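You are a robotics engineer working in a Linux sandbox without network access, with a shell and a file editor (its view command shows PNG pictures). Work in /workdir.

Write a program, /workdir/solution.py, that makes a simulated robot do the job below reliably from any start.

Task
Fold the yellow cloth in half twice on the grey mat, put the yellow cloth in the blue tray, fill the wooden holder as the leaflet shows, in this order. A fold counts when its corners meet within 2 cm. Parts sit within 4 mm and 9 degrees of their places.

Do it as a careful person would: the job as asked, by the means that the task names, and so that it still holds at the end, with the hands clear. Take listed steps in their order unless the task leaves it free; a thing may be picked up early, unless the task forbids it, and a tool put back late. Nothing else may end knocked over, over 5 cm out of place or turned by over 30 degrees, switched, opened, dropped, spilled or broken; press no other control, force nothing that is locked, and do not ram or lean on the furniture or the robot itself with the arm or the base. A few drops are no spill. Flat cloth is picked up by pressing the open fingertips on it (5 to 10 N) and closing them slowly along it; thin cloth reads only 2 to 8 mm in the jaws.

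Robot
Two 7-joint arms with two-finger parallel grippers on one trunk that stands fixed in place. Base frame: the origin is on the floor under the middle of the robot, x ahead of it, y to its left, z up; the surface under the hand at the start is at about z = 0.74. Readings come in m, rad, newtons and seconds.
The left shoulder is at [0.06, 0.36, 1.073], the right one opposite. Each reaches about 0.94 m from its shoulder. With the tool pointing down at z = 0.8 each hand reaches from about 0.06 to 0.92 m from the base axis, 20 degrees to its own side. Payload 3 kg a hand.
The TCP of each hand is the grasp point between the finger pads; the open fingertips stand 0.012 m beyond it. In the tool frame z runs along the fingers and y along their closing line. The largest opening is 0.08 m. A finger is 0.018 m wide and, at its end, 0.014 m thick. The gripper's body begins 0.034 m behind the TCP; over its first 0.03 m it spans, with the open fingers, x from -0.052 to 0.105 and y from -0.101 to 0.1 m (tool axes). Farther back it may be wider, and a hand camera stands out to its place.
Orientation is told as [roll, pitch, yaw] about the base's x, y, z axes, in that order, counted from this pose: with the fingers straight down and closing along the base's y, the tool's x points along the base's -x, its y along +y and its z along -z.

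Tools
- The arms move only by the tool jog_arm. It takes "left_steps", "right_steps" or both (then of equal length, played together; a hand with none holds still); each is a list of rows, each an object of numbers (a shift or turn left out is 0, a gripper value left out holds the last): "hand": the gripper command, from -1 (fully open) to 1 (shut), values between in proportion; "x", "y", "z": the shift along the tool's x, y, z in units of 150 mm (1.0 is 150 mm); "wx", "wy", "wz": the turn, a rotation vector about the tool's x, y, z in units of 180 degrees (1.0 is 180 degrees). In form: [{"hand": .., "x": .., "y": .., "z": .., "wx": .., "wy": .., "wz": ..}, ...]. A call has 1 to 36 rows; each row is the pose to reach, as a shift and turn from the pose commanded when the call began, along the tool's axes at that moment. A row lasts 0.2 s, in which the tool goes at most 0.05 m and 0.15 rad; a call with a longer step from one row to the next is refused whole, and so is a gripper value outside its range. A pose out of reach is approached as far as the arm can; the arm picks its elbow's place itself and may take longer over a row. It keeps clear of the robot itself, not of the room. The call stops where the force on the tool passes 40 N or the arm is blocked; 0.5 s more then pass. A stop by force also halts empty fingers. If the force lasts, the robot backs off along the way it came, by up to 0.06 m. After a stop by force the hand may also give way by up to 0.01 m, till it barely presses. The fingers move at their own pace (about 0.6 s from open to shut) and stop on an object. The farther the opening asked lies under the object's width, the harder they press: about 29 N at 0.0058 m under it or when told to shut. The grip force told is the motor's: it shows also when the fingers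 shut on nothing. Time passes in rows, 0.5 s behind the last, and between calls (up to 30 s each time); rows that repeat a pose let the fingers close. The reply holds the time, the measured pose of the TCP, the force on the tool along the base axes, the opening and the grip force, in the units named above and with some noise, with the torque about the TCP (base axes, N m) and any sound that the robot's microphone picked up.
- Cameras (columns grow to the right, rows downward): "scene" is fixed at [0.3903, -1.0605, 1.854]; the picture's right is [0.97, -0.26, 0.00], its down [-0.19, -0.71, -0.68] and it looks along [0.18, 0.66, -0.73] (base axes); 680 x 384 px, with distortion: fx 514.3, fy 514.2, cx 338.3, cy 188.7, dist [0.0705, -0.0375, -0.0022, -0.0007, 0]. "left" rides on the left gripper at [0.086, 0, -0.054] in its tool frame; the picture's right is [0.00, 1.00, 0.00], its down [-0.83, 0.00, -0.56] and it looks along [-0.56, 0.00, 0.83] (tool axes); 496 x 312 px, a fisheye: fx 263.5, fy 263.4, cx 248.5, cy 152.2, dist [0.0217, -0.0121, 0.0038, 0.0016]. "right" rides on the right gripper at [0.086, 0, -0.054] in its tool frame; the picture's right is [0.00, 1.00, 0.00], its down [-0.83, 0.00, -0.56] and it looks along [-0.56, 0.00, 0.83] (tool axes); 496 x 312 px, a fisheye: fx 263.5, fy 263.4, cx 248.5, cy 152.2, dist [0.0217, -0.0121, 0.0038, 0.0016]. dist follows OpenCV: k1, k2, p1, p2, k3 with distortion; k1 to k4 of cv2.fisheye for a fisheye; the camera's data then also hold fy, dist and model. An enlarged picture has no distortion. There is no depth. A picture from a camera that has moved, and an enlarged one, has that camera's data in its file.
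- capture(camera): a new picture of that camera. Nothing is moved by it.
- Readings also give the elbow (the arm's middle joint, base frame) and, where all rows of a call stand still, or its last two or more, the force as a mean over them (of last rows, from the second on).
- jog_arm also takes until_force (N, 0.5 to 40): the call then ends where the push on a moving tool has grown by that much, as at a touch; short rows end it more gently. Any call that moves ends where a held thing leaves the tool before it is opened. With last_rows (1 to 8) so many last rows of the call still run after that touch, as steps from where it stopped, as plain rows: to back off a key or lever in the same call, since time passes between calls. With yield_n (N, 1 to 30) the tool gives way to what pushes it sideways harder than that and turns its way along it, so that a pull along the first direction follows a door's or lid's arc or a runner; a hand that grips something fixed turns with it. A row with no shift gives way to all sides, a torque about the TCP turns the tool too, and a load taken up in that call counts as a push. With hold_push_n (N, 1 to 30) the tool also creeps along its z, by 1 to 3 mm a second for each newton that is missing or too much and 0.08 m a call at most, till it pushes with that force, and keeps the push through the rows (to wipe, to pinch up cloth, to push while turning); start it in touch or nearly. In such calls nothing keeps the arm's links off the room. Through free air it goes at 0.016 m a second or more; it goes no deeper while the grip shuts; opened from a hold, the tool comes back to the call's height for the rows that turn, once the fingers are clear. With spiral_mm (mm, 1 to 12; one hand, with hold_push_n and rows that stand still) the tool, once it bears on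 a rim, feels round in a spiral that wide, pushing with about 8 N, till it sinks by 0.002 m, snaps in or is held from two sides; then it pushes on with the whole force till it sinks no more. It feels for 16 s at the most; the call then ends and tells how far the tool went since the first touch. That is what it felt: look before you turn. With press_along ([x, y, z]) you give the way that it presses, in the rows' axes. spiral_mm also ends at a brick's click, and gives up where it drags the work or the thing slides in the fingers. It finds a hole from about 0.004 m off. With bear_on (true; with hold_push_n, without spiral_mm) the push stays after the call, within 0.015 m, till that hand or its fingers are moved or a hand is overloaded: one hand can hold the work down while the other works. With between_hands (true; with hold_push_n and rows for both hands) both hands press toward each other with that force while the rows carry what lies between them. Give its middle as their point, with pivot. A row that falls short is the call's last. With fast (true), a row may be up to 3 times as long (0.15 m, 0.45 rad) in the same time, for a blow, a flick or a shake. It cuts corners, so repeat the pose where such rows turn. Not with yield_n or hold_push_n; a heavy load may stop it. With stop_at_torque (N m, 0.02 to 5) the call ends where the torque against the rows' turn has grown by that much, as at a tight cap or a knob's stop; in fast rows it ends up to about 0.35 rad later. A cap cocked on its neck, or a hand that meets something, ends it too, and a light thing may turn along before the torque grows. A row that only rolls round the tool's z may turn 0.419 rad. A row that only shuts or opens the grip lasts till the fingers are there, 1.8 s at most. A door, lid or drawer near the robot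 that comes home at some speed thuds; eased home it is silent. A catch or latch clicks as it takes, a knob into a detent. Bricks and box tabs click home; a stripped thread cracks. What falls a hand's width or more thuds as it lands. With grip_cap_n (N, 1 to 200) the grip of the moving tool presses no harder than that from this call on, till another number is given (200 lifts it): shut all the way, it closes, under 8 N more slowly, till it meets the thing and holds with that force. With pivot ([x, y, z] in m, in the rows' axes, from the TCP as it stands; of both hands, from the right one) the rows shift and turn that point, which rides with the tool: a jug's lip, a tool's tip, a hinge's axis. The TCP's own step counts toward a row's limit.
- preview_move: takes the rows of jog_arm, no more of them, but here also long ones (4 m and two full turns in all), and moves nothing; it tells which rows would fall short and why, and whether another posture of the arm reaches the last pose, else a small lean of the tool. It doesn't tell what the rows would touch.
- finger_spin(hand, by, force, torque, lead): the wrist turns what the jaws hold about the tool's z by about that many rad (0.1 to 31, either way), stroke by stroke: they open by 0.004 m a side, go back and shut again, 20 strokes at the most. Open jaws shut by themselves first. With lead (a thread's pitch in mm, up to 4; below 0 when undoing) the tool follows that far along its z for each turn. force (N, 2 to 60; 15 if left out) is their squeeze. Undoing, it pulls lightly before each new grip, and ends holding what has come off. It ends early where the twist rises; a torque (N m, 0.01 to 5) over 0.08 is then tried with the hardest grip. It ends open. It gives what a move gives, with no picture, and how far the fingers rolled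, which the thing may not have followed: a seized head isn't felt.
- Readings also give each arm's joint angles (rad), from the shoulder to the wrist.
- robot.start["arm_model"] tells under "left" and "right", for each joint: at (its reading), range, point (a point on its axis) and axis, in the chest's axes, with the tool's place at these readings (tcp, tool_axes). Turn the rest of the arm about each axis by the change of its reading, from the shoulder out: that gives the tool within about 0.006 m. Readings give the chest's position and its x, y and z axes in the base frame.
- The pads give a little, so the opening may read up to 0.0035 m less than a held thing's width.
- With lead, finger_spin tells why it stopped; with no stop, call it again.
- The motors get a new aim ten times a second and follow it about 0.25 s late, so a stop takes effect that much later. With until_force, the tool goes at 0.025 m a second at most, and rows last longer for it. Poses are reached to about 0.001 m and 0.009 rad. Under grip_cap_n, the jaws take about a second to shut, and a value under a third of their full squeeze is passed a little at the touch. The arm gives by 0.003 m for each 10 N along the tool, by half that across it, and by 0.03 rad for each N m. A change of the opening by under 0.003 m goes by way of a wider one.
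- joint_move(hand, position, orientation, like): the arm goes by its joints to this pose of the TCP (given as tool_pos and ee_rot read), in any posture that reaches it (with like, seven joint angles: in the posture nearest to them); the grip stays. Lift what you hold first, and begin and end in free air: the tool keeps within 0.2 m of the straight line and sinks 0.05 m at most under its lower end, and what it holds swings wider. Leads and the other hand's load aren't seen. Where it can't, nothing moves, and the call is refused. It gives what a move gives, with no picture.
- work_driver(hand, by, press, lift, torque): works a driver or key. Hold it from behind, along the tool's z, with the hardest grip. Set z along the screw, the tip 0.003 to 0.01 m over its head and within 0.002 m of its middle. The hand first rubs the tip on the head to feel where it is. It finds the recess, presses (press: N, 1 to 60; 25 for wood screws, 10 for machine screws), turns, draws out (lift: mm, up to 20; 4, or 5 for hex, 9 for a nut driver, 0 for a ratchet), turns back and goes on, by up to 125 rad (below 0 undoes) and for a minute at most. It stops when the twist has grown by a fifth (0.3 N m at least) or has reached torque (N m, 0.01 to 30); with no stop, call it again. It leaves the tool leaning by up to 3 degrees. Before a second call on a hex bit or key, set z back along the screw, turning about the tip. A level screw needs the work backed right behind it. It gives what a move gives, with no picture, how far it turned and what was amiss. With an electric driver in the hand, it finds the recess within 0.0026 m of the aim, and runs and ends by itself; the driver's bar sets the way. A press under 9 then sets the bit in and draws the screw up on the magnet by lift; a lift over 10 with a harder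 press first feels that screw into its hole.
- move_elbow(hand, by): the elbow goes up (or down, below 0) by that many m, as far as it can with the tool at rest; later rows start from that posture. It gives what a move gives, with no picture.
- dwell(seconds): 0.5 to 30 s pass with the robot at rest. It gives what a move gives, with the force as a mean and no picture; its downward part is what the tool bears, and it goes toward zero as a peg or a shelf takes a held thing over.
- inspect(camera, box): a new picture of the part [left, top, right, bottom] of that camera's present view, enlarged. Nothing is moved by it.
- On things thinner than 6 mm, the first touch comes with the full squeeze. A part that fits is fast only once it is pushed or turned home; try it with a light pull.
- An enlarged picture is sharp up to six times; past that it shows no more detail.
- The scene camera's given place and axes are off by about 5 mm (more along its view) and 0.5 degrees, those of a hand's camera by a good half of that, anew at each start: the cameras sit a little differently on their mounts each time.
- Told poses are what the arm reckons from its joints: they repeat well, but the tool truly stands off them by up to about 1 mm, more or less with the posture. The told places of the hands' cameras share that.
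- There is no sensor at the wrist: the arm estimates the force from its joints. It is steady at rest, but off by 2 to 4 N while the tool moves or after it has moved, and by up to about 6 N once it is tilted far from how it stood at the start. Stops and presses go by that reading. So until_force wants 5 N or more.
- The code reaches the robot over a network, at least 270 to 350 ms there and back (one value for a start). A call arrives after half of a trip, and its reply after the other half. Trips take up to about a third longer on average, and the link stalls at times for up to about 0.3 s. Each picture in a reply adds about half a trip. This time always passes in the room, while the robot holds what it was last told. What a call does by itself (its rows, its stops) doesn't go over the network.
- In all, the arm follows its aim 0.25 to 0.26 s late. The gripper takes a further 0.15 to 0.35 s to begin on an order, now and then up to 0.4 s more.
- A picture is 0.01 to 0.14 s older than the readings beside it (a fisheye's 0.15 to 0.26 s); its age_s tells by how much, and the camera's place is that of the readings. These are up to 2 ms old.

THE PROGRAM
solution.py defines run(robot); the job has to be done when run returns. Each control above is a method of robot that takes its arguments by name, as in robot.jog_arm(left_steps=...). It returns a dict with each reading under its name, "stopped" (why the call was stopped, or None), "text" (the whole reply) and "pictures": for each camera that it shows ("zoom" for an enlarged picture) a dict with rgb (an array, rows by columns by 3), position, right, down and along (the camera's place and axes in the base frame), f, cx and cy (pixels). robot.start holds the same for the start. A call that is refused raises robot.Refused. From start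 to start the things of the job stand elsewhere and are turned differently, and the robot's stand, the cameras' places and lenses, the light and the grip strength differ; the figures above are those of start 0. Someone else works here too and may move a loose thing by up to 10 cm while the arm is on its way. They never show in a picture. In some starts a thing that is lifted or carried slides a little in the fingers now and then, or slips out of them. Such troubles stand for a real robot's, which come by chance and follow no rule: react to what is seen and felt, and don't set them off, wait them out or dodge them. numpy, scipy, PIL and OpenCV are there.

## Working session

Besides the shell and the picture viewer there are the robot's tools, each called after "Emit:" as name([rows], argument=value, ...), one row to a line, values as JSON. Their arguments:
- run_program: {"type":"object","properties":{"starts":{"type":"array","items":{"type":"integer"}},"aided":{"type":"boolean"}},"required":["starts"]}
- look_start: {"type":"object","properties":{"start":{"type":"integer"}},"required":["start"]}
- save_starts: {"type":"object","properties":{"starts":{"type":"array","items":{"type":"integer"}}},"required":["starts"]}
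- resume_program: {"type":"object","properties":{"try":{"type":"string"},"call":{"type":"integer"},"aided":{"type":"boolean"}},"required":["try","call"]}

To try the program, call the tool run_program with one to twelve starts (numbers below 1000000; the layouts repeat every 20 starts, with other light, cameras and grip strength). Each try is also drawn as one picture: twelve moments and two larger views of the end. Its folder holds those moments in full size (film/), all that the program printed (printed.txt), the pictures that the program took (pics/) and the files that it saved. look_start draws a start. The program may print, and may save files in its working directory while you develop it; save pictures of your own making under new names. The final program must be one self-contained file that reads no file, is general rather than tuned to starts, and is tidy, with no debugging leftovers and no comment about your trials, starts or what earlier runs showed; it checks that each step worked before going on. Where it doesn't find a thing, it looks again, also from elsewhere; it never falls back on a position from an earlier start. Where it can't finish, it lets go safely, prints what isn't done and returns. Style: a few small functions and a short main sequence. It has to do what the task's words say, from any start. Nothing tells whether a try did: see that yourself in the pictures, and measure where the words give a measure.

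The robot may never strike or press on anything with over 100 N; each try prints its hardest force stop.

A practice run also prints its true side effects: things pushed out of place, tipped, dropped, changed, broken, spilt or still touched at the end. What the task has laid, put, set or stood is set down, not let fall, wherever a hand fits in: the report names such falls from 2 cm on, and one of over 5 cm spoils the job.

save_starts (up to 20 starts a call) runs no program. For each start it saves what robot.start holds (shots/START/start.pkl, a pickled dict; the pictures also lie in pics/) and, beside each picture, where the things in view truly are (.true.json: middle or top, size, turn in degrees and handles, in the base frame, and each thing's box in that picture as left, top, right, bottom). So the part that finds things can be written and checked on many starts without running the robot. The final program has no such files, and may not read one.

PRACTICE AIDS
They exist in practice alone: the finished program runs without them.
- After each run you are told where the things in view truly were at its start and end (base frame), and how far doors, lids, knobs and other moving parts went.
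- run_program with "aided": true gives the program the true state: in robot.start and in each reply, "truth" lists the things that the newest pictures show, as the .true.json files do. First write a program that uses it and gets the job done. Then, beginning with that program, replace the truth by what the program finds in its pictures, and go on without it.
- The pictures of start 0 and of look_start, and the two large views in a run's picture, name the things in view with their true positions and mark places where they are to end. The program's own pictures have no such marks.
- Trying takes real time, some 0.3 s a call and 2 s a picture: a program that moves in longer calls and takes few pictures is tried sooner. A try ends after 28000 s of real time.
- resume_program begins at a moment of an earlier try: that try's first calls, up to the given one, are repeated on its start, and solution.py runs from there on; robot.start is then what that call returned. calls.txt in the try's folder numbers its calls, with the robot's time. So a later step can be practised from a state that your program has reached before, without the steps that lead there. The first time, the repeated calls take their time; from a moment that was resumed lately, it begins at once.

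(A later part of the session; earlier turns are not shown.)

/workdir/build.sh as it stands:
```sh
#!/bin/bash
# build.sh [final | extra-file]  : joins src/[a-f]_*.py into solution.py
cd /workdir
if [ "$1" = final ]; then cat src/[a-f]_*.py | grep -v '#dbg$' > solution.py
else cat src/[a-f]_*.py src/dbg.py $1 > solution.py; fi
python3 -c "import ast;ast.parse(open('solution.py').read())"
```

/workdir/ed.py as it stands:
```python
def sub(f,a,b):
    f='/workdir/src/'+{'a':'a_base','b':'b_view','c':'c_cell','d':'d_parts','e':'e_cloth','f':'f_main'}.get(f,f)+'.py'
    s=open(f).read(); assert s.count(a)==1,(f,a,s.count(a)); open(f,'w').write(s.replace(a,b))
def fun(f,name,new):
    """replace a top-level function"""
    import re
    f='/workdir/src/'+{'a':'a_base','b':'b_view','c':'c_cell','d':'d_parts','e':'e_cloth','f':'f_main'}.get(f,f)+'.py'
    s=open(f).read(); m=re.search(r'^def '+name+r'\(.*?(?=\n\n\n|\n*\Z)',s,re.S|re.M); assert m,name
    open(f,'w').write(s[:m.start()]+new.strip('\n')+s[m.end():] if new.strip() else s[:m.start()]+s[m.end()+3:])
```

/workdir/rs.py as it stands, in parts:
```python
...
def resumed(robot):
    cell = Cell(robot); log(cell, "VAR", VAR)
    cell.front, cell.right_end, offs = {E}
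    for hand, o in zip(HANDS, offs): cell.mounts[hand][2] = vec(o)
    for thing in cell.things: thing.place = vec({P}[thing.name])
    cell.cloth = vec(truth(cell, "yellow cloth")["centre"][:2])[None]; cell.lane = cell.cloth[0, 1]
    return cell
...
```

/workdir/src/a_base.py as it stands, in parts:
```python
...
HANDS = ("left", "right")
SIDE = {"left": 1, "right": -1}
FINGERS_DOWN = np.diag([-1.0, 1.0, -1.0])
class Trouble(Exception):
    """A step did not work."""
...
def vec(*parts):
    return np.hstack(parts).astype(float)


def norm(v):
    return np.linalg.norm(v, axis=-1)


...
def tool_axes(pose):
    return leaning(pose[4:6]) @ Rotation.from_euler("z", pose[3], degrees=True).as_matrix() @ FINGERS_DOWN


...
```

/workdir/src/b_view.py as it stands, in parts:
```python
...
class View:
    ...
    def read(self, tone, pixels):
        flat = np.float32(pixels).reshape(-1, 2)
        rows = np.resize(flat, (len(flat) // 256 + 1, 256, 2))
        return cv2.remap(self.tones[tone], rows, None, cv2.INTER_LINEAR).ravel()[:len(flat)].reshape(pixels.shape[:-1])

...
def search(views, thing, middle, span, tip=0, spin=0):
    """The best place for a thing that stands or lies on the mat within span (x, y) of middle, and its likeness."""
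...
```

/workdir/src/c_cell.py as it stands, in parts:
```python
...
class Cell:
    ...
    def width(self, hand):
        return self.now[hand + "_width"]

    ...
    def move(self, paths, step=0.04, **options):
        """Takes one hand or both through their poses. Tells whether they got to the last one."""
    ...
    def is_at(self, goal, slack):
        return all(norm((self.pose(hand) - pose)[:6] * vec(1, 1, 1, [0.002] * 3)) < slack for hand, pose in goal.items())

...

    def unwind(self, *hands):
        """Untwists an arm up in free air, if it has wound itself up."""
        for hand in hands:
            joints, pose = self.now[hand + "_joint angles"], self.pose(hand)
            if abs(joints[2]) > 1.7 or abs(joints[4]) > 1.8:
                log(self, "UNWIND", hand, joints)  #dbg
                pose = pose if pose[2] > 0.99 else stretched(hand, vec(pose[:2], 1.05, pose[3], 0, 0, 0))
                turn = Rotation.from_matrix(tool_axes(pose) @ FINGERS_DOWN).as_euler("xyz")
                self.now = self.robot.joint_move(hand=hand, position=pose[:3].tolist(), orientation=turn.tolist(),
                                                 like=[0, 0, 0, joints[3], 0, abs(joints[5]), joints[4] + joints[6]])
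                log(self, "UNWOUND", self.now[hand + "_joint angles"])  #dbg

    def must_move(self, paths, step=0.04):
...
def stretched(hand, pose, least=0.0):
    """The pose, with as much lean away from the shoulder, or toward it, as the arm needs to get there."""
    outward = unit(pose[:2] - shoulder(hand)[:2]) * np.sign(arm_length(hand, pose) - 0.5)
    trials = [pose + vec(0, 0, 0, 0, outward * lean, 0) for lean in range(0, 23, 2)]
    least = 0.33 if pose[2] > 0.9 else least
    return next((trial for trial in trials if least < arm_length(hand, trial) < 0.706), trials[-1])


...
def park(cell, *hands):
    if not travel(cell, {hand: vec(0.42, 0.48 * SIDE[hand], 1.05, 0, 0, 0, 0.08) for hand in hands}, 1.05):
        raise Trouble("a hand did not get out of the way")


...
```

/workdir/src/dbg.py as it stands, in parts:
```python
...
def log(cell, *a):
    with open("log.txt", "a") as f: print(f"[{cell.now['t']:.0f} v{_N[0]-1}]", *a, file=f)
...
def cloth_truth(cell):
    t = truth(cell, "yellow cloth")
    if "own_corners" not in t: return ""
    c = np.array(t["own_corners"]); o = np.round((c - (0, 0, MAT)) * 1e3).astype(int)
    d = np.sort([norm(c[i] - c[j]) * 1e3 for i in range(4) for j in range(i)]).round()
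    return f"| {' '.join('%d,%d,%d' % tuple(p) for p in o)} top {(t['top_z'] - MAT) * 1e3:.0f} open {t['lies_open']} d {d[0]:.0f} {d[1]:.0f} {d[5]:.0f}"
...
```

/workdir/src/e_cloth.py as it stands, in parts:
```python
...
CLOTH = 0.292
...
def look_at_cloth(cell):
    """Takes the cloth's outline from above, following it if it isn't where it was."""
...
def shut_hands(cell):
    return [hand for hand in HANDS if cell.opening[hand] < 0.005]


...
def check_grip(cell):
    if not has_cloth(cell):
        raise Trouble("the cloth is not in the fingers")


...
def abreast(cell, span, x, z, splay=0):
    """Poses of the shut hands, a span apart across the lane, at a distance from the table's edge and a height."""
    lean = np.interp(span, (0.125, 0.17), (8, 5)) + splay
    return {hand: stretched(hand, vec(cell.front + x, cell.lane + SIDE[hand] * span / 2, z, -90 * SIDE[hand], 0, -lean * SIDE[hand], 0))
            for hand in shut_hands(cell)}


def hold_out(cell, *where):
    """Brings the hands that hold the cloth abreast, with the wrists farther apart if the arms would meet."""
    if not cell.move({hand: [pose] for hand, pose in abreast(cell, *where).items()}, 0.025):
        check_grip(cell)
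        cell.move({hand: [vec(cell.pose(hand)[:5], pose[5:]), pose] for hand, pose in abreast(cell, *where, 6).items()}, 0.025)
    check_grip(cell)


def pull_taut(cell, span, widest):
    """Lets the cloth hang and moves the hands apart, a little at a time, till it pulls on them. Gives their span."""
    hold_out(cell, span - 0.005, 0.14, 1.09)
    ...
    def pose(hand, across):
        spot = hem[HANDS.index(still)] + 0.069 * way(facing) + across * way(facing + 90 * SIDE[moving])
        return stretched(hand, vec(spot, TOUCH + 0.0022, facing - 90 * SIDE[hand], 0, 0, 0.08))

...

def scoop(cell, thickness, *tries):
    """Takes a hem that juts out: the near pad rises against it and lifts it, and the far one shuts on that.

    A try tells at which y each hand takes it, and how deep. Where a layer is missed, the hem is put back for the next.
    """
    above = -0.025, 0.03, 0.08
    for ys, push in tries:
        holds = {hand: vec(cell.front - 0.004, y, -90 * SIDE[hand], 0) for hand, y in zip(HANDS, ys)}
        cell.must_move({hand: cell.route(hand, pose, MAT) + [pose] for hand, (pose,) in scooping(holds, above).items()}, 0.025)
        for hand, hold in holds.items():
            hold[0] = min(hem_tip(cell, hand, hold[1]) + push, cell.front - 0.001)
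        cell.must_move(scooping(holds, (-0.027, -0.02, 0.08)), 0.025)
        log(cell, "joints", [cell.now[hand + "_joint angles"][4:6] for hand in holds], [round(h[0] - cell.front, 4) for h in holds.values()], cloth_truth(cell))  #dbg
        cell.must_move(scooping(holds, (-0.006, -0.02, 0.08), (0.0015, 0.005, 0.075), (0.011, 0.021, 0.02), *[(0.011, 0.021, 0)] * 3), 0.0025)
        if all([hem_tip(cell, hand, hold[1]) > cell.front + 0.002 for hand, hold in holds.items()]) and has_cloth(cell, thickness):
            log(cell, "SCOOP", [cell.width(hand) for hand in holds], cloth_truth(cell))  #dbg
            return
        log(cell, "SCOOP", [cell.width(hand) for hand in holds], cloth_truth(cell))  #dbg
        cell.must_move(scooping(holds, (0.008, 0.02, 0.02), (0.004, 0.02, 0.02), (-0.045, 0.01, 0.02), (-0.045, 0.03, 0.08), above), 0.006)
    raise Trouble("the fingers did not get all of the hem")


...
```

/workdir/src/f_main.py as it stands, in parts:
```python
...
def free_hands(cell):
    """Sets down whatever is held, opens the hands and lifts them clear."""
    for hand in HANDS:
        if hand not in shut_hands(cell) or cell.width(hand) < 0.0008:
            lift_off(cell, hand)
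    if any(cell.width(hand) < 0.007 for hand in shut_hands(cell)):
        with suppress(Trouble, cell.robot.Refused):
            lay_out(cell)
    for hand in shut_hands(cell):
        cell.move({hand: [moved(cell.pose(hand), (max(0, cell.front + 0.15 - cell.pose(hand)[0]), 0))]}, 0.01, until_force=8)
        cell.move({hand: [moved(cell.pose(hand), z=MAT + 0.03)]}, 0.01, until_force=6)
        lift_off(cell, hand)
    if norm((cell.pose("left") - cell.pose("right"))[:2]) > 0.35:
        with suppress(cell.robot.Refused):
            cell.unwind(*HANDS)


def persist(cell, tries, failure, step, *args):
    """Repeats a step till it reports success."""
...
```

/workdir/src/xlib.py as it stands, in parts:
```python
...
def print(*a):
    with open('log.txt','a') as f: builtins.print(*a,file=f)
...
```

```bash
cd /workdir && sed -n 1,11p rs.py; cat > p.py <<'E'
from ed import *
sub('c','''            if abs(joints[2]) > 1.7 or abs(joints[4]) > 1.8:''','''            if abs(joints[0]) > 1.6 or abs(joints[2]) > 1.7 or abs(joints[4]) > 1.8:''')
fun('e','hold_out','''def hold_out(cell, *where):
    """Brings the hands that hold the cloth abreast, with the wrists farther apart if the arms would meet."""
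    if not cell.move({hand: [pose] for hand, pose in abreast(cell, *where).items()}, 0.025):
        check_grip(cell)
        goals = abreast(cell, *where, 6)
        cell.move({hand: [vec(cell.pose(hand)[:5], pose[5:]), pose] for hand, pose in goals.items()}, 0.025)
        if not cell.is_at(goals, 0.08):
            raise Trouble("an arm can't follow with the cloth")
    check_grip(cell)
''')
E
PYTHONPATH=. python3 p.py
cat > x12.py <<'E'
def run(robot):
    cell = resumed(robot); cell.front = 0.43
    l, r = cell.pose("left"), cell.pose("right"); cell.lane = (l[1] + r[1]) / 2
    cell.opening = {h: 0 for h in HANDS}
    log(cell, cell.now["right_joint angles"], cell.now["right_elbow"])
    cell.now = robot.move_elbow(hand="right", by=0.1)
    log(cell, cell.now["right_joint angles"], cell.now["right_elbow"], cell.now["text"], cell.pose("right") - r)
    try:
        span = pull_taut(cell, l[1] - r[1], CLOTH - 0.018)
    except Trouble as t:
        log(cell, "TROUBLE", t); free_hands(cell); look_at_cloth(cell)
    log(cell, cell.now["right_joint angles"], cell.now["right_elbow"])
E
grep -n "STOP" runs/059_start2494/log.txt runs/060_start2510/log.txt runs/051_start2430/log.txt | cut -c1-600; for d in runs/059_* runs/060_*; do grep -h swept $d/log.txt | cut -d']' -f2-3 | tr '\n' ' '; done
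```

```text
"""rs.py run time experiment.py 'dict(...)' : builds a resume experiment with the cell's knowledge taken from that run's log"""
import sys,re,os
run,t,exp,var=sys.argv[1:5]; P={}
for l in open(f'/workdir/runs/{run}/log.txt'):
    m=re.match(r'\[(\d+) ',l)
    if not m or int(m[1])>float(t): continue
    if '] edges' in l: e=l.split('edges ')[1].split(' ',2); E=(float(e[0]),float(e[1]),eval(e[2].replace('array','')))
    m=re.search(r'seen (.*?) \[(.*?)\] ([\d.]+)',l)
    if m and float(m[3])>.27: P[m[1]]=[float(x) for x in (m[2].split()+[0])[:6]]
open('/tmp/x.py','w').write(f'''
VAR.update({var})
runs/059_start2494/log.txt:61:[182 v17] STOP stopped in row 9 (left hand): the force on the tool passed its limit at 40 N (the readings {} [([0.531, 0.73, 0.169, 1.869, -0.213, 0.564, -0.817], [0.485, 0.716, 0.162, 1.937, -0.223, 0.508, -0.85], [0.5412, 0.0446, 0.7653], [0.5438, 0.0112, 0.7537], [2.0, -1.5, 0.7], [1.5, -0.5, 0.6])]
runs/059_start2494/log.txt:162:[579 v79] STOP stopped in row 3 (right hand): it sank and bears again, or is held from two sides; the com {'hold_push_n': 7, 'spiral_mm': 5, 'press_along': [0.20650342239906136, 0.00195689045175654, 0.9784439212940284]} [([0.265, 0.517, -0.222, 2.107, 0.283, 0.337, -0.18], [0.26, 0.572, -0.211, 2.08, 0.286, 0.314, -0.176], [0.6762, -0.3464, 0.8351], [0.6791, -0.3454, 0.8134], [0.7, -1.4, 2.9], [0.8, 0.2, 1.4])]
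runs/060_start2510/log.txt:49:[150 v14] STOP stopped in row 2 (left hand): the force on the tool passed its limit at 40 N (the readings {} [([0.483, 0.731, 0.288, 1.897, -0.367, 0.567, -0.675], [0.485, 0.737, 0.286, 1.895, -0.368, 0.562, -0.674], [0.5032, 0.0742, 0.7655], [0.5032, 0.0743, 0.7625], [-0.6, 0.4, -0.1], [-1.4, 0.6, -1.9])]
runs/060_start2510/log.txt:166:[608 v69] STOP stopped in row 4 (left hand): the held thing left the tool; the commanded pose is now the  {} [([0.883, 0.747, -0.377, 1.951, 0.52, 0.522, -1.422], [0.894, 0.7, -0.396, 1.969, 0.487, 0.552, -1.401], [0.5948, 0.0766, 0.7547], [0.5955, 0.0781, 0.7753], [-4.1, 0.2, 7.0], [-2.5, 0.1, 0.2])]
runs/051_start2430/log.txt:49:[146 v14] STOP stopped in row 5 (left hand): the force on the tool passed its limit at 40 N (the readings {'hold_push_n': 9, 'bear_on': True} [([-0.232, 0.525, 0.45, 2.442, -0.799, 0.309, -0.494], [-0.234, 0.524, 0.452, 2.443, -0.798, 0.312, -0.497], [0.4861, 0.2019, 0.754], [0.4856, 0.202, 0.7543], [1.7, 2.6, 3.4], [1.1, 0.5, 0.5])]
runs/051_start2430/log.txt:159:[632 v82] STOP stopped in row 3 (right hand): it sank and bears again, or is held from two sides; the com {'hold_push_n': 7, 'spiral_mm': 5, 'press_along': [0.20650342239906025, -4.901589833950684e-17, 0.9784458781851325]} [([2.128, -0.742, -2.197, 2.183, -0.897, 0.522, -0.234], [2.169, -0.791, -2.251, 2.161, -0.948, 0.487, -0.204], [0.6286, -0.3514, 0.8319], [0.6309, -0.3489, 0.8102], [0.2, 0.9, -0.4], [-0.8, 0.9, 1.3])]
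 swept 0.3 [-2.0, 2.6, 6.4]  swept 0.3 [-0.4, -1.1, 7.2]  swept 0.3 [1.4, 0.7, 10.0]  swept 0.3 [-1.7, 2.0, 8.3]  swept 0.3 [0.3, 2.8, 5.0]  swept 0.3 [-2.5, 0.8, 10.9]  swept 0.3 [-2.3, -0.7, 7.7]  swept 0.3 [-0.1, 1.1, 4.6]  swept 0.3 [-0.5, 1.5, 9.1]  swept 0.3 [-0.8, 3.0, 7.2]  swept 0.3 [-8.1, 0.2, 25.2]  swept 0.285 [-0.6, 2.3, 6.3]  swept 0.3 [-2.3, 0.0, 9.1]  swept 0.3 [0.9, -0.4, 8.1]  swept 0.3 [-2.8, 2.3, 6.6]  swept 0.3 [-1.9, -1.3, 5.2]  swept 0.3 [-4.2, 2.0, 8.6]  swept 0.3 [-1.4, -0.3, 9.1]  swept 0.3 [-1.1, -1.1, 8.4]  swept 0.29 [-2.1, 2.9, 6.1]  swept 0.3 [-2.5, -3.2, 6.4]  swept 0.3 [-0.6, 1.7, 6.9]  swept 0.3 [-3.9, 1.0, 8.9]  swept 0.3 [-2.8, 1.7, 6.7]  swept 0.3 [-3.2, 0.2, 9.0]  swept 0.28 [-0.6, -1.3, 7.3]  swept 0.3 [-3.4, 1.8, 9.9]  swept 0.3 [-1.0, -2.0, 8.2]  swept 0.29 [-1.8, 0.2, 8.9]  swept 0.275 [-0.5, -2.4, 10.7]  swept 0.3 [0.0, -0.5, 3.1]  swept 0.3 [-2.8, 0.8, 10.2]  swept 0.3 [0.5, -0.1, 9.4]  swept 0.3 [-5.0, 0.9, 14.2]  swept 0.3 [-2.1, 4.3, 9.5] 
```

```bash
cd /workdir && python3 - <<'E'
import glob,re
for d in sorted(glob.glob('runs/059_*')+glob.glob('runs/060_*')+glob.glob('runs/052_*')):
    T=[int(l[1:].split()[0]) for l in open(d+'/log.txt') if 'STEP sweep' in l]
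    L=open(d+'/joints.txt').read().splitlines()
    for t in T:
        i=[k for k,l in enumerate(L) if float(l.split()[0])>t-1 and 'until_force' in l][0]
        o=[]
        zs={h:float(re.search(r' %s \[(.*?)\]'%h,L[i])[1].split(',')[2]) for h in 'lr'}; h=min(zs,key=zs.get)
        for l in L[i-1:i+3]:
            m=re.search(r' %s \[(.*?)\] \[(.*?)\] \[(.*?)\]'%h,l); o.append((round((float(m[1].split(',')[2])-.752)*1e3,1),float(m[3].split(',')[2])))
        print(d[5:],h,o,L[i][-60:-30] if 'stop' in L[i] else '', '40N' if 'limit' in L[i+2] or 'passed' in L[i+2] else '')
E
python3 rs.py 060_start2520 297 x12.py 'dict()'
```

```text
052_start2400 l [(13.2, -0.1), (2.5, 0.5), (2.0, 11.4), (2.0, 8.9)] stopped in row 6 (left hand):  
052_start2402 l [(15.2, 2.4), (2.3, 2.3), (1.9, 11.2), (1.7, 9.3)] stopped in row 6 (left hand):  
052_start2402 r [(14.5, -0.2), (2.4, 1.2), (1.9, 6.1), (1.9, 6.4)] stopped in row 7 (right hand): 
052_start2403 l [(13.4, 1.7), (2.3, 1.2), (1.9, 8.6), (1.9, 7.8)] stopped in row 7 (left hand):  
052_start2404 l [(14.1, 1.8), (2.2, 1.8), (1.8, 9.8), (1.9, 9.4)] stopped in row 7 (left hand):  
052_start2407 l [(13.8, 0.8), (2.4, 2.9), (2.0, 8.2), (2.0, 8.8)] stopped in row 6 (left hand):  
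052_start2409 l [(14.8, 0.0), (2.4, 1.6), (2.0, 8.9), (1.9, 7.9)] stopped in row 6 (left hand):  
052_start2412 l [(13.3, 1.0), (2.3, 3.8), (2.0, 9.9), (2.0, 10.2)] stopped in row 7 (left hand):  
052_start2417 l [(14.3, -0.7), (2.4, 0.3), (1.9, 14.6), (1.9, 12.1)] stopped in row 7 (left hand):  
052_start2418 l [(13.9, 1.4), (2.4, 1.0), (1.9, 8.2), (1.9, 8.3)] stopped in row 6 (left hand):  
052_start2421 l [(14.1, -0.4), (2.2, 1.5), (1.9, 9.8), (1.9, 9.9)] stopped in row 7 (left hand):  
052_start2421 r [(14.3, 1.3), (1.8, 1.2), (1.4, 8.0), (1.4, 7.3)] stopped in row 7 (right hand): 
052_start2430 l [(14.2, -0.4), (2.4, 0.7), (2.3, 1.4), (2.0, 3.3)] stopped in row 6 (left hand):  
059_start2492 l [(12.9, 0.7), (2.0, -0.5), (1.6, 7.8), (1.6, 6.4)] stopped in row 6 (left hand):  
059_start2492 r [(13.8, 1.7), (3.8, 3.4), (3.2, 8.7), (3.3, 7.2)] stopped in row 6 (right hand): 
059_start2492 l [(14.2, -1.9), (2.4, 0.7), (2.0, 9.2), (2.0, 10.0)] stopped in row 7 (left hand):  
059_start2493 l [(14.7, 0.6), (2.5, 0.6), (2.0, 10.2), (2.0, 8.3)] stopped in row 6 (left hand):  
059_start2494 l [(15.3, 1.4), (2.3, 2.7), (2.2, 3.6), (1.7, 5.0)] stopped in row 6 (left hand):  40N
059_start2495 l [(14.0, 0.6), (2.2, 3.1), (2.0, 9.4), (1.9, 10.9)] stopped in row 7 (left hand):  
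059_start2496 l [(14.1, 1.4), (2.6, 1.1), (2.2, 6.6), (2.2, 7.7)] stopped in row 6 (left hand):  
059_start2497 l [(13.8, 0.1), (2.6, 1.2), (2.1, 9.1), (2.2, 4.6)] stopped in row 6 (left hand):  
059_start2498 l [(14.7, -0.4), (2.5, 3.4), (2.2, 11.2), (2.2, 9.1)] stopped in row 7 (left hand):  
059_start2499 l [(14.7, 1.5), (2.2, 1.0), (1.8, 10.2), (1.8, 7.2)] stopped in row 6 (left hand):  
059_start2500 l [(13.6, -0.7), (2.6, 2.6), (2.4, 6.4), (1.9, 25.2)] stopped in row 7 (left hand):  
059_start2500 r [(14.8, 0.2), (1.8, 1.9), (1.5, 8.7), (1.6, 6.3)] stopped in row 7 (right hand): 
059_start2501 l [(13.4, -0.5), (2.2, 2.2), (1.9, 7.7), (1.8, 9.1)] stopped in row 6 (left hand):  
059_start2502 l [(13.5, -0.2), (1.8, 0.9), (1.5, 9.6), (1.5, 8.1)] stopped in row 7 (left hand):  
059_start2503 l [(13.3, -1.1), (2.4, 0.2), (2.0, 7.7), (2.0, 6.6)] stopped in row 7 (left hand):  
060_start2496 l [(14.2, 0.5), (2.4, 0.6), (2.2, 5.5), (2.2, 5.2)] stopped in row 7 (left hand):  
060_start2504 l [(14.6, 0.0), (2.4, 1.3), (2.0, 7.7), (2.0, 8.6)] stopped in row 6 (left hand):  
060_start2505 l [(14.3, 1.1), (2.2, 1.6), (1.8, 9.0), (1.9, 9.1)] stopped in row 7 (left hand):  
060_start2506 l [(13.8, 0.5), (2.2, 1.3), (1.8, 10.2), (1.9, 8.4)] stopped in row 7 (left hand):  
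060_start2507 l [(14.1, 0.5), (1.8, 0.8), (1.4, 5.9), (1.3, 6.1)] stopped in row 6 (left hand):  
060_start2508 l [(14.3, -0.8), (2.4, 0.1), (2.0, 9.6), (2.0, 6.4)] stopped in row 7 (left hand):  
060_start2509 l [(13.9, -0.2), (2.5, 1.2), (2.1, 7.7), (2.1, 6.9)] stopped in row 7 (left hand):  
060_start2510 l [(13.5, -0.1), (2.3, 1.2), (1.5, 23.7), (1.8, 8.9)] stopped in row 7 (left hand):  40N
060_start2510 l [(13.2, -0.2), (4.0, 2.3), (3.5, 7.9), (3.5, 6.7)] stopped in row 6 (left hand):  
060_start2510 l [(13.2, -1.4), (3.2, 0.6), (2.7, 7.3), (2.6, 9.0)] stopped in row 6 (left hand):  
060_start2510 r [(13.5, -0.9), (2.0, 0.2), (1.6, 8.4), (1.7, 7.3)] stopped in row 6 (right hand): 
060_start2511 l [(15.1, 1.5), (2.3, 4.1), (2.1, 9.3), (2.0, 9.9)] stopped in row 6 (left hand):  
060_start2512 l [(13.4, -0.5), (2.1, 2.3), (1.8, 12.0), (1.9, 8.2)] stopped in row 6 (left hand):  
060_start2520 l [(13.4, 0.9), (2.9, 0.0), (2.5, 6.5), (2.4, 8.9)] stopped in row 6 (left hand):  
060_start2520 r [(14.5, 1.8), (2.3, 3.7), (1.9, 11.6), (1.9, 10.7)] stopped in row 7 (right hand): 
060_start2520 l [(13.8, 0.3), (2.1, 2.1), (2.1, 4.7), (2.1, 3.1)] stopped in row 7 (left hand):  
060_start2520 l [(13.8, -0.1), (2.9, 0.5), (2.4, 8.7), (2.2, 10.2)] stopped in row 6 (left hand):  
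060_start2520 r [(15.5, 3.6), (2.9, 3.6), (2.5, 8.3), (2.5, 9.4)] stopped in row 7 (right hand): 
060_start2520 l [(13.2, -0.2), (2.3, 1.6), (2.0, 7.8), (1.9, 14.2)] stopped in row 6 (left hand):  
060_start2523 l [(13.6, 0.6), (2.9, 1.2), (2.4, 12.0), (2.4, 9.5)] stopped in row 6 (left hand):  
```

Emit:
resume_program(try="060_start2520", call=144, aided=true)

```text
start 2520: the program crashed; ended at 340 s after 21 calls; force stops 0; side effects: none; picture: runs/061_start2520/film.png
truly, at the start (base frame, m): yellow cloth middle [0.63, 0.097, 0.755], its own corners [[0.652, 0.12, 0.741], [0.682, 0.06, 0.741], [0.52, 0.056, 0.741], [0.588, 0.225, 0.743]], 27% lying open; grey mat top [0.78, 0.045, 0.74], turned -90.0 degrees; cloth tray top [0.591, 0.392, 0.744], turned -106.0 degrees; finger cot jar middle [0.632, -0.468, 0.769], turned -78.0 degrees; cleaner bottle middle [0.516, -0.148, 0.79], turned -97.0 degrees; oil bottle middle [0.49, -0.287, 0.787], turned -133.0 degrees; dusting brush middle [0.547, -0.328, 0.787], turned -91.0 degrees; deburring stone middle [0.575, -0.149, 0.777], turned -40.0 degrees; wooden holder middle [0.705, -0.285, 0.754], turned -90.0 degrees; blue tray middle [0.591, 0.392, 0.754], turned -106.0 degrees
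truly, at the end (base frame, m): yellow cloth middle [0.558, 0.069, 0.746], its own corners [[0.656, 0.225, 0.744], [0.672, -0.043, 0.753], [0.559, -0.041, 0.762], [0.505, 0.135, 0.752]], 61% lying open; grey mat top [0.78, 0.045, 0.74], turned -90.0 degrees; cloth tray top [0.591, 0.392, 0.744], turned -106.0 degrees; finger cot jar middle [0.632, -0.468, 0.769], turned -78.0 degrees; cleaner bottle middle [0.56, -0.236, 0.79], turned -97.0 degrees; oil bottle middle [0.49, -0.287, 0.787], turned -133.0 degrees; dusting brush middle [0.547, -0.328, 0.787], turned -91.0 degrees; deburring stone middle [0.54, -0.416, 0.777], turned -120.0 degrees; blue tray middle [0.591, 0.392, 0.754], turned -106.0 degrees; wooden holder middle [0.705, -0.285, 0.754], turned -90.0 degrees
Traceback (most recent call last):
  File "solution.py", line 1611, in run
    span = pull_taut(cell, l[1] - r[1], CLOTH - 0.018)
  File "solution.py", line 1139, in pull_taut
    hold_out(cell, span - 0.005, 0.14, 1.09)
    ~~~~~~~~^^^^^^^^^^^^^^^^^^^^^^^^^^^^^^^^
  File "solution.py", line 1133, in hold_out
    raise Trouble("an arm can't follow with the cloth")
<run_path>.Trouble: an arm can't follow with the cloth

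During handling of the above exception, another exception occurred:

Traceback (most recent call last):
  File "solution.py", line 1613, in run
    log(cell, "TROUBLE", t); free_hands(cell); look_at_cloth(cell)
                                               ~~~~~~~~~~~~~^^^^^^
  File "solution.py", line 1022, in look_at_cloth
    travel(cell, {"left": vec(min(near + 0.07, 0.68), y, 1.02, 0, -15, 0, 0.08), "right": standby(cell, "right", y)}, 0.95)
    ~~~~~~^^^^^^^^^^^^^^^^^^^^^^^^^^^^^^^^^^^^^^^^^^^^^^^^^^^^^^^^^^^^^^^^^^^^^^^^^^^^^^^^^^^^^^^^^^^^^^^^^^^^^^^^^^^^^^^^^
  File "solution.py", line 465, in travel
    cell.unwind(*goals)
    ~~~~~~~~~~~^^^^^^^^
  File "solution.py", line 398, in unwind
    self.now = self.robot.joint_move(hand=hand, position=pose[:3].tolist(), orientation=turn.tolist(),
               ~~~~~~~~~~~~~~~~~~~~~^^^^^^^^^^^^^^^^^^^^^^^^^^^^^^^^^^^^^^^^^^^^^^^^^^^^^^^^^^^^^^^^^^
Refused: it found no way there; nothing moved
```

```bash
cd /workdir; grep -v LAG runs/061_start2520/log.txt | cut -c1-260; python3 -c "
import sys,re
for l in open('runs/061_start2520/joints.txt'):
    m=re.search(r' r \[(.*?)\] \[(.*?)\]',l); n=re.search(r' l \[(.*?)\] \[(.*?)\]',l); print(l.split()[0],m[1],'|',m[2],'||',n[1],n[2])
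"; grep -A3 UNWIND runs/060_start2520/log.txt | cut -c1-200;  awk '$1>400 && $1<425' runs/060_start2520/joints.txt | cut -c1-260
```

```text
[299 v-1] VAR {}
[299 v-1] [1.581, 0.798, -0.962, 2.25, -1.719, -0.293, 1.091] [0.125, -0.1, 1.2601]
[301 v-1] [1.546, 0.775, -0.922, 2.218, -1.847, -0.265, 1.206] [0.132, -0.1049, 1.264] t: 300.9
left_tool_pos: [0.434, 0.2108, 0.7723]
left_ee_rot: [0.372, 0.005, -1.574]
left_ft_force: [0.8, -2.5, 0.2]
left_torque: [0.0, -0.13, -0.01]
left_width: 0.0019
left_grip_force: 11.7
left_joint angles: [0.319, 0.377, -0.052, 2.48, -2.286, 0.11, 0.974]
left_elbow: [0.244, 0.3031, 1.337]
right_tool_pos: [0.4301, -0.0435, 0.7721]
right_ee_rot: [-0.44, 0.002, 1.573]
right_ft_force: [0.6, -3.8, 2.5]
right_torque: [0.3, -0.03, 0.29]
right_width: 0.0019
right_grip_force: 33.8
right_joint angles: [1.546, 0.775, -0.922, 2.218, -1.847, -0.265, 1.206]
right_elbow: [0.132, -0.1049, 1.264]
right hand out of reach, approached as far as the arm can: row 1
chest position: [0.0003, -0.0002, 1.073]
chest axes: [[1.0, 0.0, -0.0002], [0.0, 1.0, 0.0002], [0.0002, -0.0002, 1.0]] [-0.0001 -0.0004 -0.0002  0.0256  0.0003 -0.1071 -0.0019]
[304 v-1] SHORT [[0.088, -0.003, 0.205, 0.17, -13.797, -2.934], [0.092, 0.002, 0.212, -0.079, -16.724, 3.466]]
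[308 v-1] SHORT [[0.07, -0.002, 0.164, -0.226, -10.971, -0.263], [0.076, 0.002, 0.174, -0.249, -13.754, -0.285]]
[308 v-1] TROUBLE an arm can't follow with the cloth
[310 v-1] SHORT [[0.061, -0.008, 0.143, 0.139, -9.56, 5.04], [0.076, 0.009, 0.172, -0.215, -14.142, -6.69]]
[312 v-1] SHORT [[0.053, -0.007, 0.125, -0.099, -8.109, 0.139], [0.076, 0.009, 0.172, -0.226, -13.985, -0.284]]
[340 v-1] SHORT [[0.055, -0.124, 0.09, 90.007, -23.086, 11.269], [0.047, -0.172, 0.099, -0.239, -14.634, -11.997]]
[340 v-1] UNWIND right [0.806, 0.454, -0.278, 1.819, -2.852, -0.572, 1.923]
300.9 0.4774, -0.0417, 0.8783 | 1.196, 0.595, -0.614, 1.834, -2.843, -0.576, 2.046 || 0.4823, 0.212, 0.8855 0.239, 0.017, 0.072, 2.719, -0.229, 0.169, -1.042
304.5 0.4943, -0.0424, 0.9165 | 0.829, 0.457, -0.288, 1.829, -2.855, -0.578, 1.937 || 0.5006, 0.2105, 0.9266 0.192, -0.061, 0.15, 2.651, 0.375, 0.328, -1.564
307.6 0.4942, -0.0426, 0.9174 | 0.829, 0.449, -0.288, 1.84, -2.852, -0.565, 1.934 || 0.5091, 0.21, 0.9467 0.175, -0.089, 0.147, 2.602, 0.305, 0.431, -1.515
309.9 0.4942, -0.0431, 0.9177 | 0.833, 0.452, -0.293, 1.833, -2.855, -0.576, 1.937 || 0.5171, 0.2087, 0.9649 0.171, -0.105, 0.136, 2.553, 0.316, 0.518, -1.524
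312.4 0.494, -0.0431, 0.9178 | 0.833, 0.452, -0.291, 1.834, -2.855, -0.576, 1.937 || 0.5803, 0.2092, 0.9645 0.148, 0.059, 0.115, 2.353, 0.271, 0.559, -1.524
315.8 0.4944, -0.041, 0.9166 | 0.834, 0.459, -0.293, 1.827, -2.854, -0.576, 1.939 || 0.5792, 0.2071, 0.8102 0.105, 0.428, 0.192, 2.347, 0.37, 0.197, -1.656
323.2 0.4944, -0.0419, 0.9168 | 0.834, 0.456, -0.293, 1.829, -2.854, -0.578, 1.939 || 0.5803, 0.2091, 0.8991 0.117, 0.199, 0.159, 2.375, 0.309, 0.398, -1.576
326.1 0.5029, -0.0429, 0.9155 | 0.813, 0.469, -0.286, 1.812, -2.84, -0.574, 1.915 || 0.5805, 0.209, 0.8992 0.117, 0.201, 0.159, 2.374, 0.311, 0.398, -1.576
327.4 0.5037, -0.043, 0.7702 | 0.747, 0.721, -0.279, 1.862, -2.41, -0.333, 1.466 || 0.5805, 0.209, 0.8992 0.117, 0.199, 0.159, 2.374, 0.311, 0.398, -1.576
334.1 0.5029, -0.0431, 0.9005 | 0.977, 0.52, -0.524, 1.847, -2.581, -0.574, 1.686 || 0.5804, 0.2091, 0.8992 0.117, 0.199, 0.159, 2.374, 0.311, 0.398, -1.576
336.9 0.5024, -0.0433, 0.9218 | 0.805, 0.452, -0.276, 1.819, -2.852, -0.572, 1.923 || 0.58, 0.2091, 0.9301 0.117, 0.129, 0.152, 2.37, 0.291, 0.471, -1.552
[410 v45] UNWIND right [0.583, 0.667, -0.061, 1.738, -2.838, -0.569, 1.878]
[415 v45] UNWOUND [0.401, -0.012, 0.22, 2.14, 0.002, 1.016, -0.937]
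[420 v46] LOOK [0.312 0.218] 0.0465 | 490,253,14 612,38,7 513,-5,4 671,235,1 top 25 open 0.53 d 108 182 287
[420 v46] STEP spread
--
[803 v100] UNWIND left [-1.538, -0.389, 1.946, 1.941, 0.475, 1.344, 0.218]
[807 v100] UNWOUND [0.234, 0.173, 0.302, 1.957, 0.091, 1.251, 0.497]
[807 v101] LOOK [0.152 0.157] 0.0228 | 464,-4,21 463,-5,1 457,0,3 458,-8,7 top 21 open 0.27 d 8 8 20
[807 v101] STEP stow
401.5 406.4 [] l [0.6112, 0.2102, 0.8938] [0.04, 0.314, 0.195, 2.175, 0.215, 0.627, -1.52] [0.1, -0.4, -0.5] r [0.4975, -0.0477, 0.8161] [0.571, 0.698, -0.051, 1.716, -2.838, -0.572, 1.873] [-1.4, -2.2, 2.2] 
407.7 408.9 [] l [0.6111, 0.2099, 0.9152] [0.038, 0.272, 0.197, 2.168, 0.215, 0.674, -1.511] [-0.8, -1.1, 0.0] r [0.4954, -0.048, 0.8271] [0.583, 0.667, -0.061, 1.738, -2.838, -0.569, 1.878] [-0.8, -1.9, 1.9] 
415.4 419.8 [] l [0.5003, 0.0844, 1.0194] [0.253, 0.099, 0.269, 2.051, 0.112, 1.222, 0.476] [0.3, 0.1, -0.1] r [0.5505, -0.2148, 1.019] [0.239, -0.047, 0.047, 2.265, 0.002, 0.922, -1.281] [1.1, -2.3, 1.8] 
419.8 424.5 [] l [0.459, 0.2836, 0.823] [0.148, 0.147, 0.061, 2.702, 0.393, 0.281, -1.66] [0.6, -0.9, 0.4] r [0.4824, -0.0291, 0.8232] [0.468, 0.391, 0.18, 2.309, 0.103, 0.384, -1.119] [1.9, -1.8, 1.6] 
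424.5 427.5 [] l [0.4652, 0.2495, 0.7725] [0.264, 0.344, 0.03, 2.637, 0.236, 0.131, -1.431] [-0.1, -1.0, 0.8] r [0.4901, -0.0021, 0.7719] [0.597, 0.562, 0.086, 2.187, -0.019, 0.347, -0.958] [0.4, -1.3, 3.1] 
```

```bash
cd /workdir && cat > x12.py <<'E'
def run(robot):
    cell = resumed(robot); cell.front = 0.43
    l, r = cell.pose("left"), cell.pose("right"); cell.lane = (l[1] + r[1]) / 2
    cell.opening = {h: 0 for h in HANDS}
    for k in range(3):
        cell.move({"right": [cell.pose("right") + vec(0.002, 0, 0.004, 0, 0, 4, 0)]}, 0.01)
        log(cell, cell.now["right_joint angles"], cell.now["right_elbow"])
    try:
        hold_out(cell, l[1] - r[1] - .005, 0.14, 1.09)
    except Trouble as t:
        log(cell, "TROUBLE", t)
    log(cell, cell.now["right_joint angles"], cell.now["right_elbow"])
E
python3 rs.py 060_start2520 297 x12.py 'dict()'
```

```text
(no output)
```

Emit:
resume_program(try="060_start2520", call=144, aided=true)

```text
start 2520: the program ran to its end; ended at 308 s after 7 calls; force stops 0; side effects: wiping cloth is still touched; picture: runs/062_start2520/film.png
truly, at the start (base frame, m): yellow cloth middle [0.63, 0.097, 0.755], its own corners [[0.652, 0.12, 0.741], [0.682, 0.06, 0.741], [0.52, 0.056, 0.741], [0.588, 0.225, 0.743]], 27% lying open; grey mat top [0.78, 0.045, 0.74], turned -90.0 degrees; cloth tray top [0.591, 0.392, 0.744], turned -106.0 degrees; finger cot jar middle [0.632, -0.468, 0.769], turned -78.0 degrees; cleaner bottle middle [0.516, -0.148, 0.79], turned -97.0 degrees; oil bottle middle [0.49, -0.287, 0.787], turned -133.0 degrees; dusting brush middle [0.547, -0.328, 0.787], turned -91.0 degrees; deburring stone middle [0.575, -0.149, 0.777], turned -40.0 degrees; wooden holder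 middle [0.705, -0.285, 0.754], turned -90.0 degrees; blue tray middle [0.591, 0.392, 0.754], turned -106.0 degrees
truly, at the end (base frame, m): yellow cloth middle [0.579, 0.086, 0.934], its own corners [[0.576, 0.222, 0.796], [0.599, -0.052, 0.798], [0.57, -0.05, 1.089], [0.571, 0.213, 1.09]], 15% lying open; grey mat top [0.78, 0.045, 0.74], turned -90.0 degrees; cloth tray top [0.591, 0.392, 0.744], turned -106.0 degrees; finger cot jar middle [0.632, -0.468, 0.769], turned -78.0 degrees; cleaner bottle middle [0.56, -0.236, 0.79], turned -97.0 degrees; oil bottle middle [0.49, -0.287, 0.787], turned -133.0 degrees; dusting brush middle [0.547, -0.328, 0.787], turned -91.0 degrees; deburring stone middle [0.54, -0.416, 0.777], turned -120.0 degrees; blue tray middle [0.591, 0.392, 0.754], turned -106.0 degrees; wooden holder middle [0.705, -0.285, 0.754], turned -90.0 degrees
```

```bash
cd /workdir; grep -v LAG runs/062_start2520/log.txt | cut -c1-260
```

```text
[299 v-1] VAR {}
[301 v-1] [1.176, 0.555, -0.562, 2.265, -1.93, -0.049, 1.108] [0.187, -0.1679, 1.3049]
[302 v-1] [0.935, 0.499, -0.319, 2.246, -2.196, 0.017, 1.3] [0.2109, -0.198, 1.3131]
[303 v-1] [0.707, 0.473, -0.093, 2.239, -2.426, 0.066, 1.478] [0.2299, -0.225, 1.3169]
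[308 v-1] [-0.188, 0.173, 0.777, 1.871, -0.061, 1.1, -0.963] [0.181, -0.3241, 1.374]
```

```bash
cd /workdir && cat > p.py <<'E'
from ed import *
sub('c','''    def unwind(self, *hands):
        """Untwists an arm up in free air, if it has wound itself up."""
        for hand in hands:
            joints, pose = self.now[hand + "_joint angles"], self.pose(hand)
            if abs(joints[0]) > 1.6 or abs(joints[2]) > 1.7 or abs(joints[4]) > 1.8:
                log(self, "UNWIND", hand, joints)  #dbg
                pose = pose if pose[2] > 0.99 else stretched(hand, vec(pose[:2], 1.05, pose[3], 0, 0, 0))
                turn = Rotation.from_matrix(tool_axes(pose) @ FINGERS_DOWN).as_euler("xyz")
                self.now = self.robot.joint_move(hand=hand, position=pose[:3].tolist(), orientation=turn.tolist(),
                                                 like=[0, 0, 0, joints[3], 0, abs(joints[5]), joints[4] + joints[6]])
                log(self, "UNWOUND", self.now[hand + "_joint angles"])  #dbg
''','''    def is_wound(self, hand):
        """Whether an arm is twisted far round at the shoulder, the upper arm or the wrist."""
        joints = self.now[hand + "_joint angles"]
        return joints[0] * SIDE[hand] > 1.6 or abs(joints[2]) > 1.7 or abs(joints[4]) > 1.8

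    def unwind(self, *hands):
        """Untwists those of the arms that are wound up, up in free air."""
        for hand in filter(self.is_wound, hands):
            joints, pose = self.now[hand + "_joint angles"], self.pose(hand)
            log(self, "UNWIND", hand, joints)  #dbg
            pose = pose if pose[2] > 0.99 else stretched(hand, vec(pose[:2], 1.05, pose[3], 0, 0, 0))
            turn = Rotation.from_matrix(tool_axes(pose) @ FINGERS_DOWN).as_euler("xyz")
            self.now = self.robot.joint_move(hand=hand, position=pose[:3].tolist(), orientation=turn.tolist(),
                                             like=[0, 0, 0, joints[3], 0, abs(joints[5]), joints[4] + joints[6]])
            log(self, "UNWOUND", self.now[hand + "_joint angles"])  #dbg
''')
sub('f','''    if norm((cell.pose("left") - cell.pose("right"))[:2]) > 0.35:
        with suppress(cell.robot.Refused):
            cell.unwind(*HANDS)
''','''    for hand, other in (HANDS, HANDS[::-1]):
        if cell.is_wound(hand):
            with suppress(Trouble, cell.robot.Refused):
                park(cell, other)
                cell.unwind(hand)
''')
sub('e','''def scoop(cell, thickness, *tries):''','''def ease_wrist(cell):
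    """Leans the right hand inward if its wrist is bent back and sideways, from where it would wind up as it rises."""
    twist, bend = cell.now["right_joint angles"][4:6]
    if "right" in shut_hands(cell) and twist < -1.45 and bend < -0.08:
        cell.move({"right": [cell.pose("right") + vec(0.006, 0, 0.012, 0, 0, 12, 0)]}, 0.004)


def scoop(cell, thickness, *tries):''')
sub('e','''            log(cell, "SCOOP", [cell.width(hand) for hand in holds], cloth_truth(cell))  #dbg
            return
''','''            log(cell, "SCOOP", [cell.width(hand) for hand in holds], cloth_truth(cell))  #dbg
            ease_wrist(cell)
            return
''')
E
PYTHONPATH=. python3 p.py
cat > x12.py <<'E'
def run(robot):
    cell = resumed(robot); cell.front = 0.43
    l, r = cell.pose("left"), cell.pose("right"); cell.lane = (l[1] + r[1]) / 2
    cell.opening = {h: 0 for h in HANDS}
    try:
        span = pull_taut(cell, l[1] - r[1], CLOTH - 0.018)
    except Trouble as t:
        log(cell, "TROUBLE", t); free_hands(cell)
        persist(cell, 3, "x", lambda cell: look_at_cloth(cell) or True)
    log(cell, cell.now["right_joint angles"], cell.now["right_elbow"])
E
python3 rs.py 060_start2520 297 x12.py 'dict()'; grep -h -A1 "UNWIND" runs/059_*/log.txt runs/060_*/log.txt | grep UNW | cut -c1-90 | paste - - | head -40
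```

```text
[427 v60] UNWIND left [-2.525, 0.768, 2.281, 2.592, -0.602, 1.18, 0.175]	[432 v60] UNWOUND [-0.361, -0.497, 0.038, 2.627, 0.028, 1.011, -0.34]
[438 v61] UNWIND left [-2.48, 0.796, 2.251, 2.58, -0.634, 1.211, 0.202]	[443 v61] UNWOUND [-0.363, -0.496, 0.038, 2.623, 0.024, 1.012, -0.34]
[409 v63] UNWIND left [-2.508, 0.777, 2.274, 2.585, -0.613, 1.199, 0.187]	[415 v63] UNWOUND [-0.368, -0.497, 0.047, 2.62, 0.021, 1.025, -0.333]
[394 v48] UNWIND left [-1.522, -0.522, 1.841, 1.904, 0.583, 1.412, 0.101]	[398 v48] UNWOUND [0.232, 0.183, 0.265, 1.941, 0.084, 1.253, 0.466]
[429 v59] UNWIND left [-2.498, 0.787, 2.258, 2.583, -0.621, 1.201, 0.188]	[434 v59] UNWOUND [-0.361, -0.494, 0.035, 2.621, 0.026, 1.016, -0.344]
[498 v66] UNWIND left [-2.47, 0.808, 2.243, 2.58, -0.649, 1.216, 0.209]	[503 v66] UNWOUND [-0.363, -0.497, 0.038, 2.625, 0.021, 1.012, -0.344]
[691 v89] UNWIND right [1.972, 0.698, -2.356, 2.594, 0.524, 1.14, -0.75]	[696 v89] UNWOUND [-0.358, -0.49, 0.033, 2.618, 0.021, 1.018, -0.337]
[410 v45] UNWIND right [0.583, 0.667, -0.061, 1.738, -2.838, -0.569, 1.878]	[415 v45] UNWOUND [0.401, -0.012, 0.22, 2.14, 0.002, 1.016, -0.937]
[803 v100] UNWIND left [-1.538, -0.389, 1.946, 1.941, 0.475, 1.344, 0.218]	[807 v100] UNWOUND [0.234, 0.173, 0.302, 1.957, 0.091, 1.251, 0.497]
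```

Emit:
resume_program(try="060_start2520", call=144, aided=true)

```text
start 2520: the program ran to its end; ended at 353 s after 23 calls; force stops 0; side effects: none; picture: runs/063_start2520/film.png
truly, at the start (base frame, m): yellow cloth middle [0.63, 0.097, 0.755], its own corners [[0.652, 0.12, 0.741], [0.682, 0.06, 0.741], [0.52, 0.056, 0.741], [0.588, 0.225, 0.743]], 27% lying open; grey mat top [0.78, 0.045, 0.74], turned -90.0 degrees; cloth tray top [0.591, 0.392, 0.744], turned -106.0 degrees; finger cot jar middle [0.632, -0.468, 0.769], turned -78.0 degrees; cleaner bottle middle [0.516, -0.148, 0.79], turned -97.0 degrees; oil bottle middle [0.49, -0.287, 0.787], turned -133.0 degrees; dusting brush middle [0.547, -0.328, 0.787], turned -91.0 degrees; deburring stone middle [0.575, -0.149, 0.777], turned -40.0 degrees; wooden holder middle [0.705, -0.285, 0.754], turned -90.0 degrees; blue tray middle [0.591, 0.392, 0.754], turned -106.0 degrees
truly, at the end (base frame, m): yellow cloth middle [0.558, 0.07, 0.746], its own corners [[0.656, 0.225, 0.744], [0.672, -0.044, 0.753], [0.541, -0.048, 0.769], [0.515, 0.171, 0.751]], 58% lying open; grey mat top [0.78, 0.045, 0.74], turned -90.0 degrees; cloth tray top [0.591, 0.392, 0.744], turned -106.0 degrees; finger cot jar middle [0.632, -0.468, 0.769], turned -78.0 degrees; cleaner bottle middle [0.56, -0.236, 0.79], turned -97.0 degrees; oil bottle middle [0.49, -0.287, 0.787], turned -133.0 degrees; dusting brush middle [0.547, -0.328, 0.787], turned -91.0 degrees; deburring stone middle [0.54, -0.416, 0.777], turned -120.0 degrees; wooden holder middle [0.705, -0.285, 0.754], turned -90.0 degrees; blue tray middle [0.591, 0.392, 0.754], turned -106.0 degrees
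```

```bash
cd /workdir; grep -v LAG runs/063_start2520/log.txt | cut -c1-260
```

```text
[299 v-1] VAR {}
[303 v-1] SHORT [[0.087, -0.003, 0.205, 0.046, -13.571, -2.849], [0.093, 0.001, 0.211, -0.195, -16.607, 3.433]]
[306 v-1] SHORT [[0.07, -0.002, 0.164, 0.087, -10.745, -0.32], [0.077, 0.002, 0.174, -0.374, -13.831, -0.607]]
[306 v-1] TROUBLE an arm can't follow with the cloth
[308 v-1] SHORT [[0.061, -0.008, 0.143, -0.022, -9.417, 5.069], [0.076, 0.009, 0.173, -0.362, -13.947, -6.607]]
[311 v-1] SHORT [[0.054, -0.006, 0.125, -0.225, -8.42, -0.107], [0.076, 0.009, 0.172, 0.142, -14.456, -0.084]]
[341 v-1] UNWIND right [0.962, 0.538, -0.515, 1.82, -2.583, -0.569, 1.693]
[346 v-1] UNWOUND [0.436, 0.037, 0.178, 2.082, -0.01, 1.019, -0.944]
[349 v0] seen oil bottle [ 0.4917 -0.2938  0.787   0.      0.      0.    ] 0.02 err [ 1.7 -6.8]
[349 v0] seen cleaner bottle [ 0.5614 -0.2415  0.79    0.      0.      0.    ] 0.46 err [ 1.4 -5.5]
[349 v0] seen deburring stone [ 0.7055 -0.2507  0.7775 -1.4893  0.      0.    ] 0.17 err [165.5 165.3]
[349 v0] LOOK [0.204 0.304] 0.0498 | 656,225,4 672,-44,13 541,-48,29 515,171,11 top 41 open 0.58 d 132 151 297
[353 v1] seen deburring stone [ 0.6878 -0.2353  0.7775 27.2862  0.      0.    ] 0.06 err [147.8 180.7]
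[353 v1] seen dusting brush [ 0.5464 -0.3167  0.787   0.      0.      0.    ] 0.18 err [-0.6 11.3]
[353 v1] LOOK [0.218 0.297] 0.0502 | 656,225,4 672,-44,13 541,-48,29 515,171,11 top 41 open 0.58 d 132 151 297
[353 v1] [0.258, -0.058, 0.007, 2.276, 0.0, 0.925, -1.309] [0.1221, -0.3428, 1.393]
```

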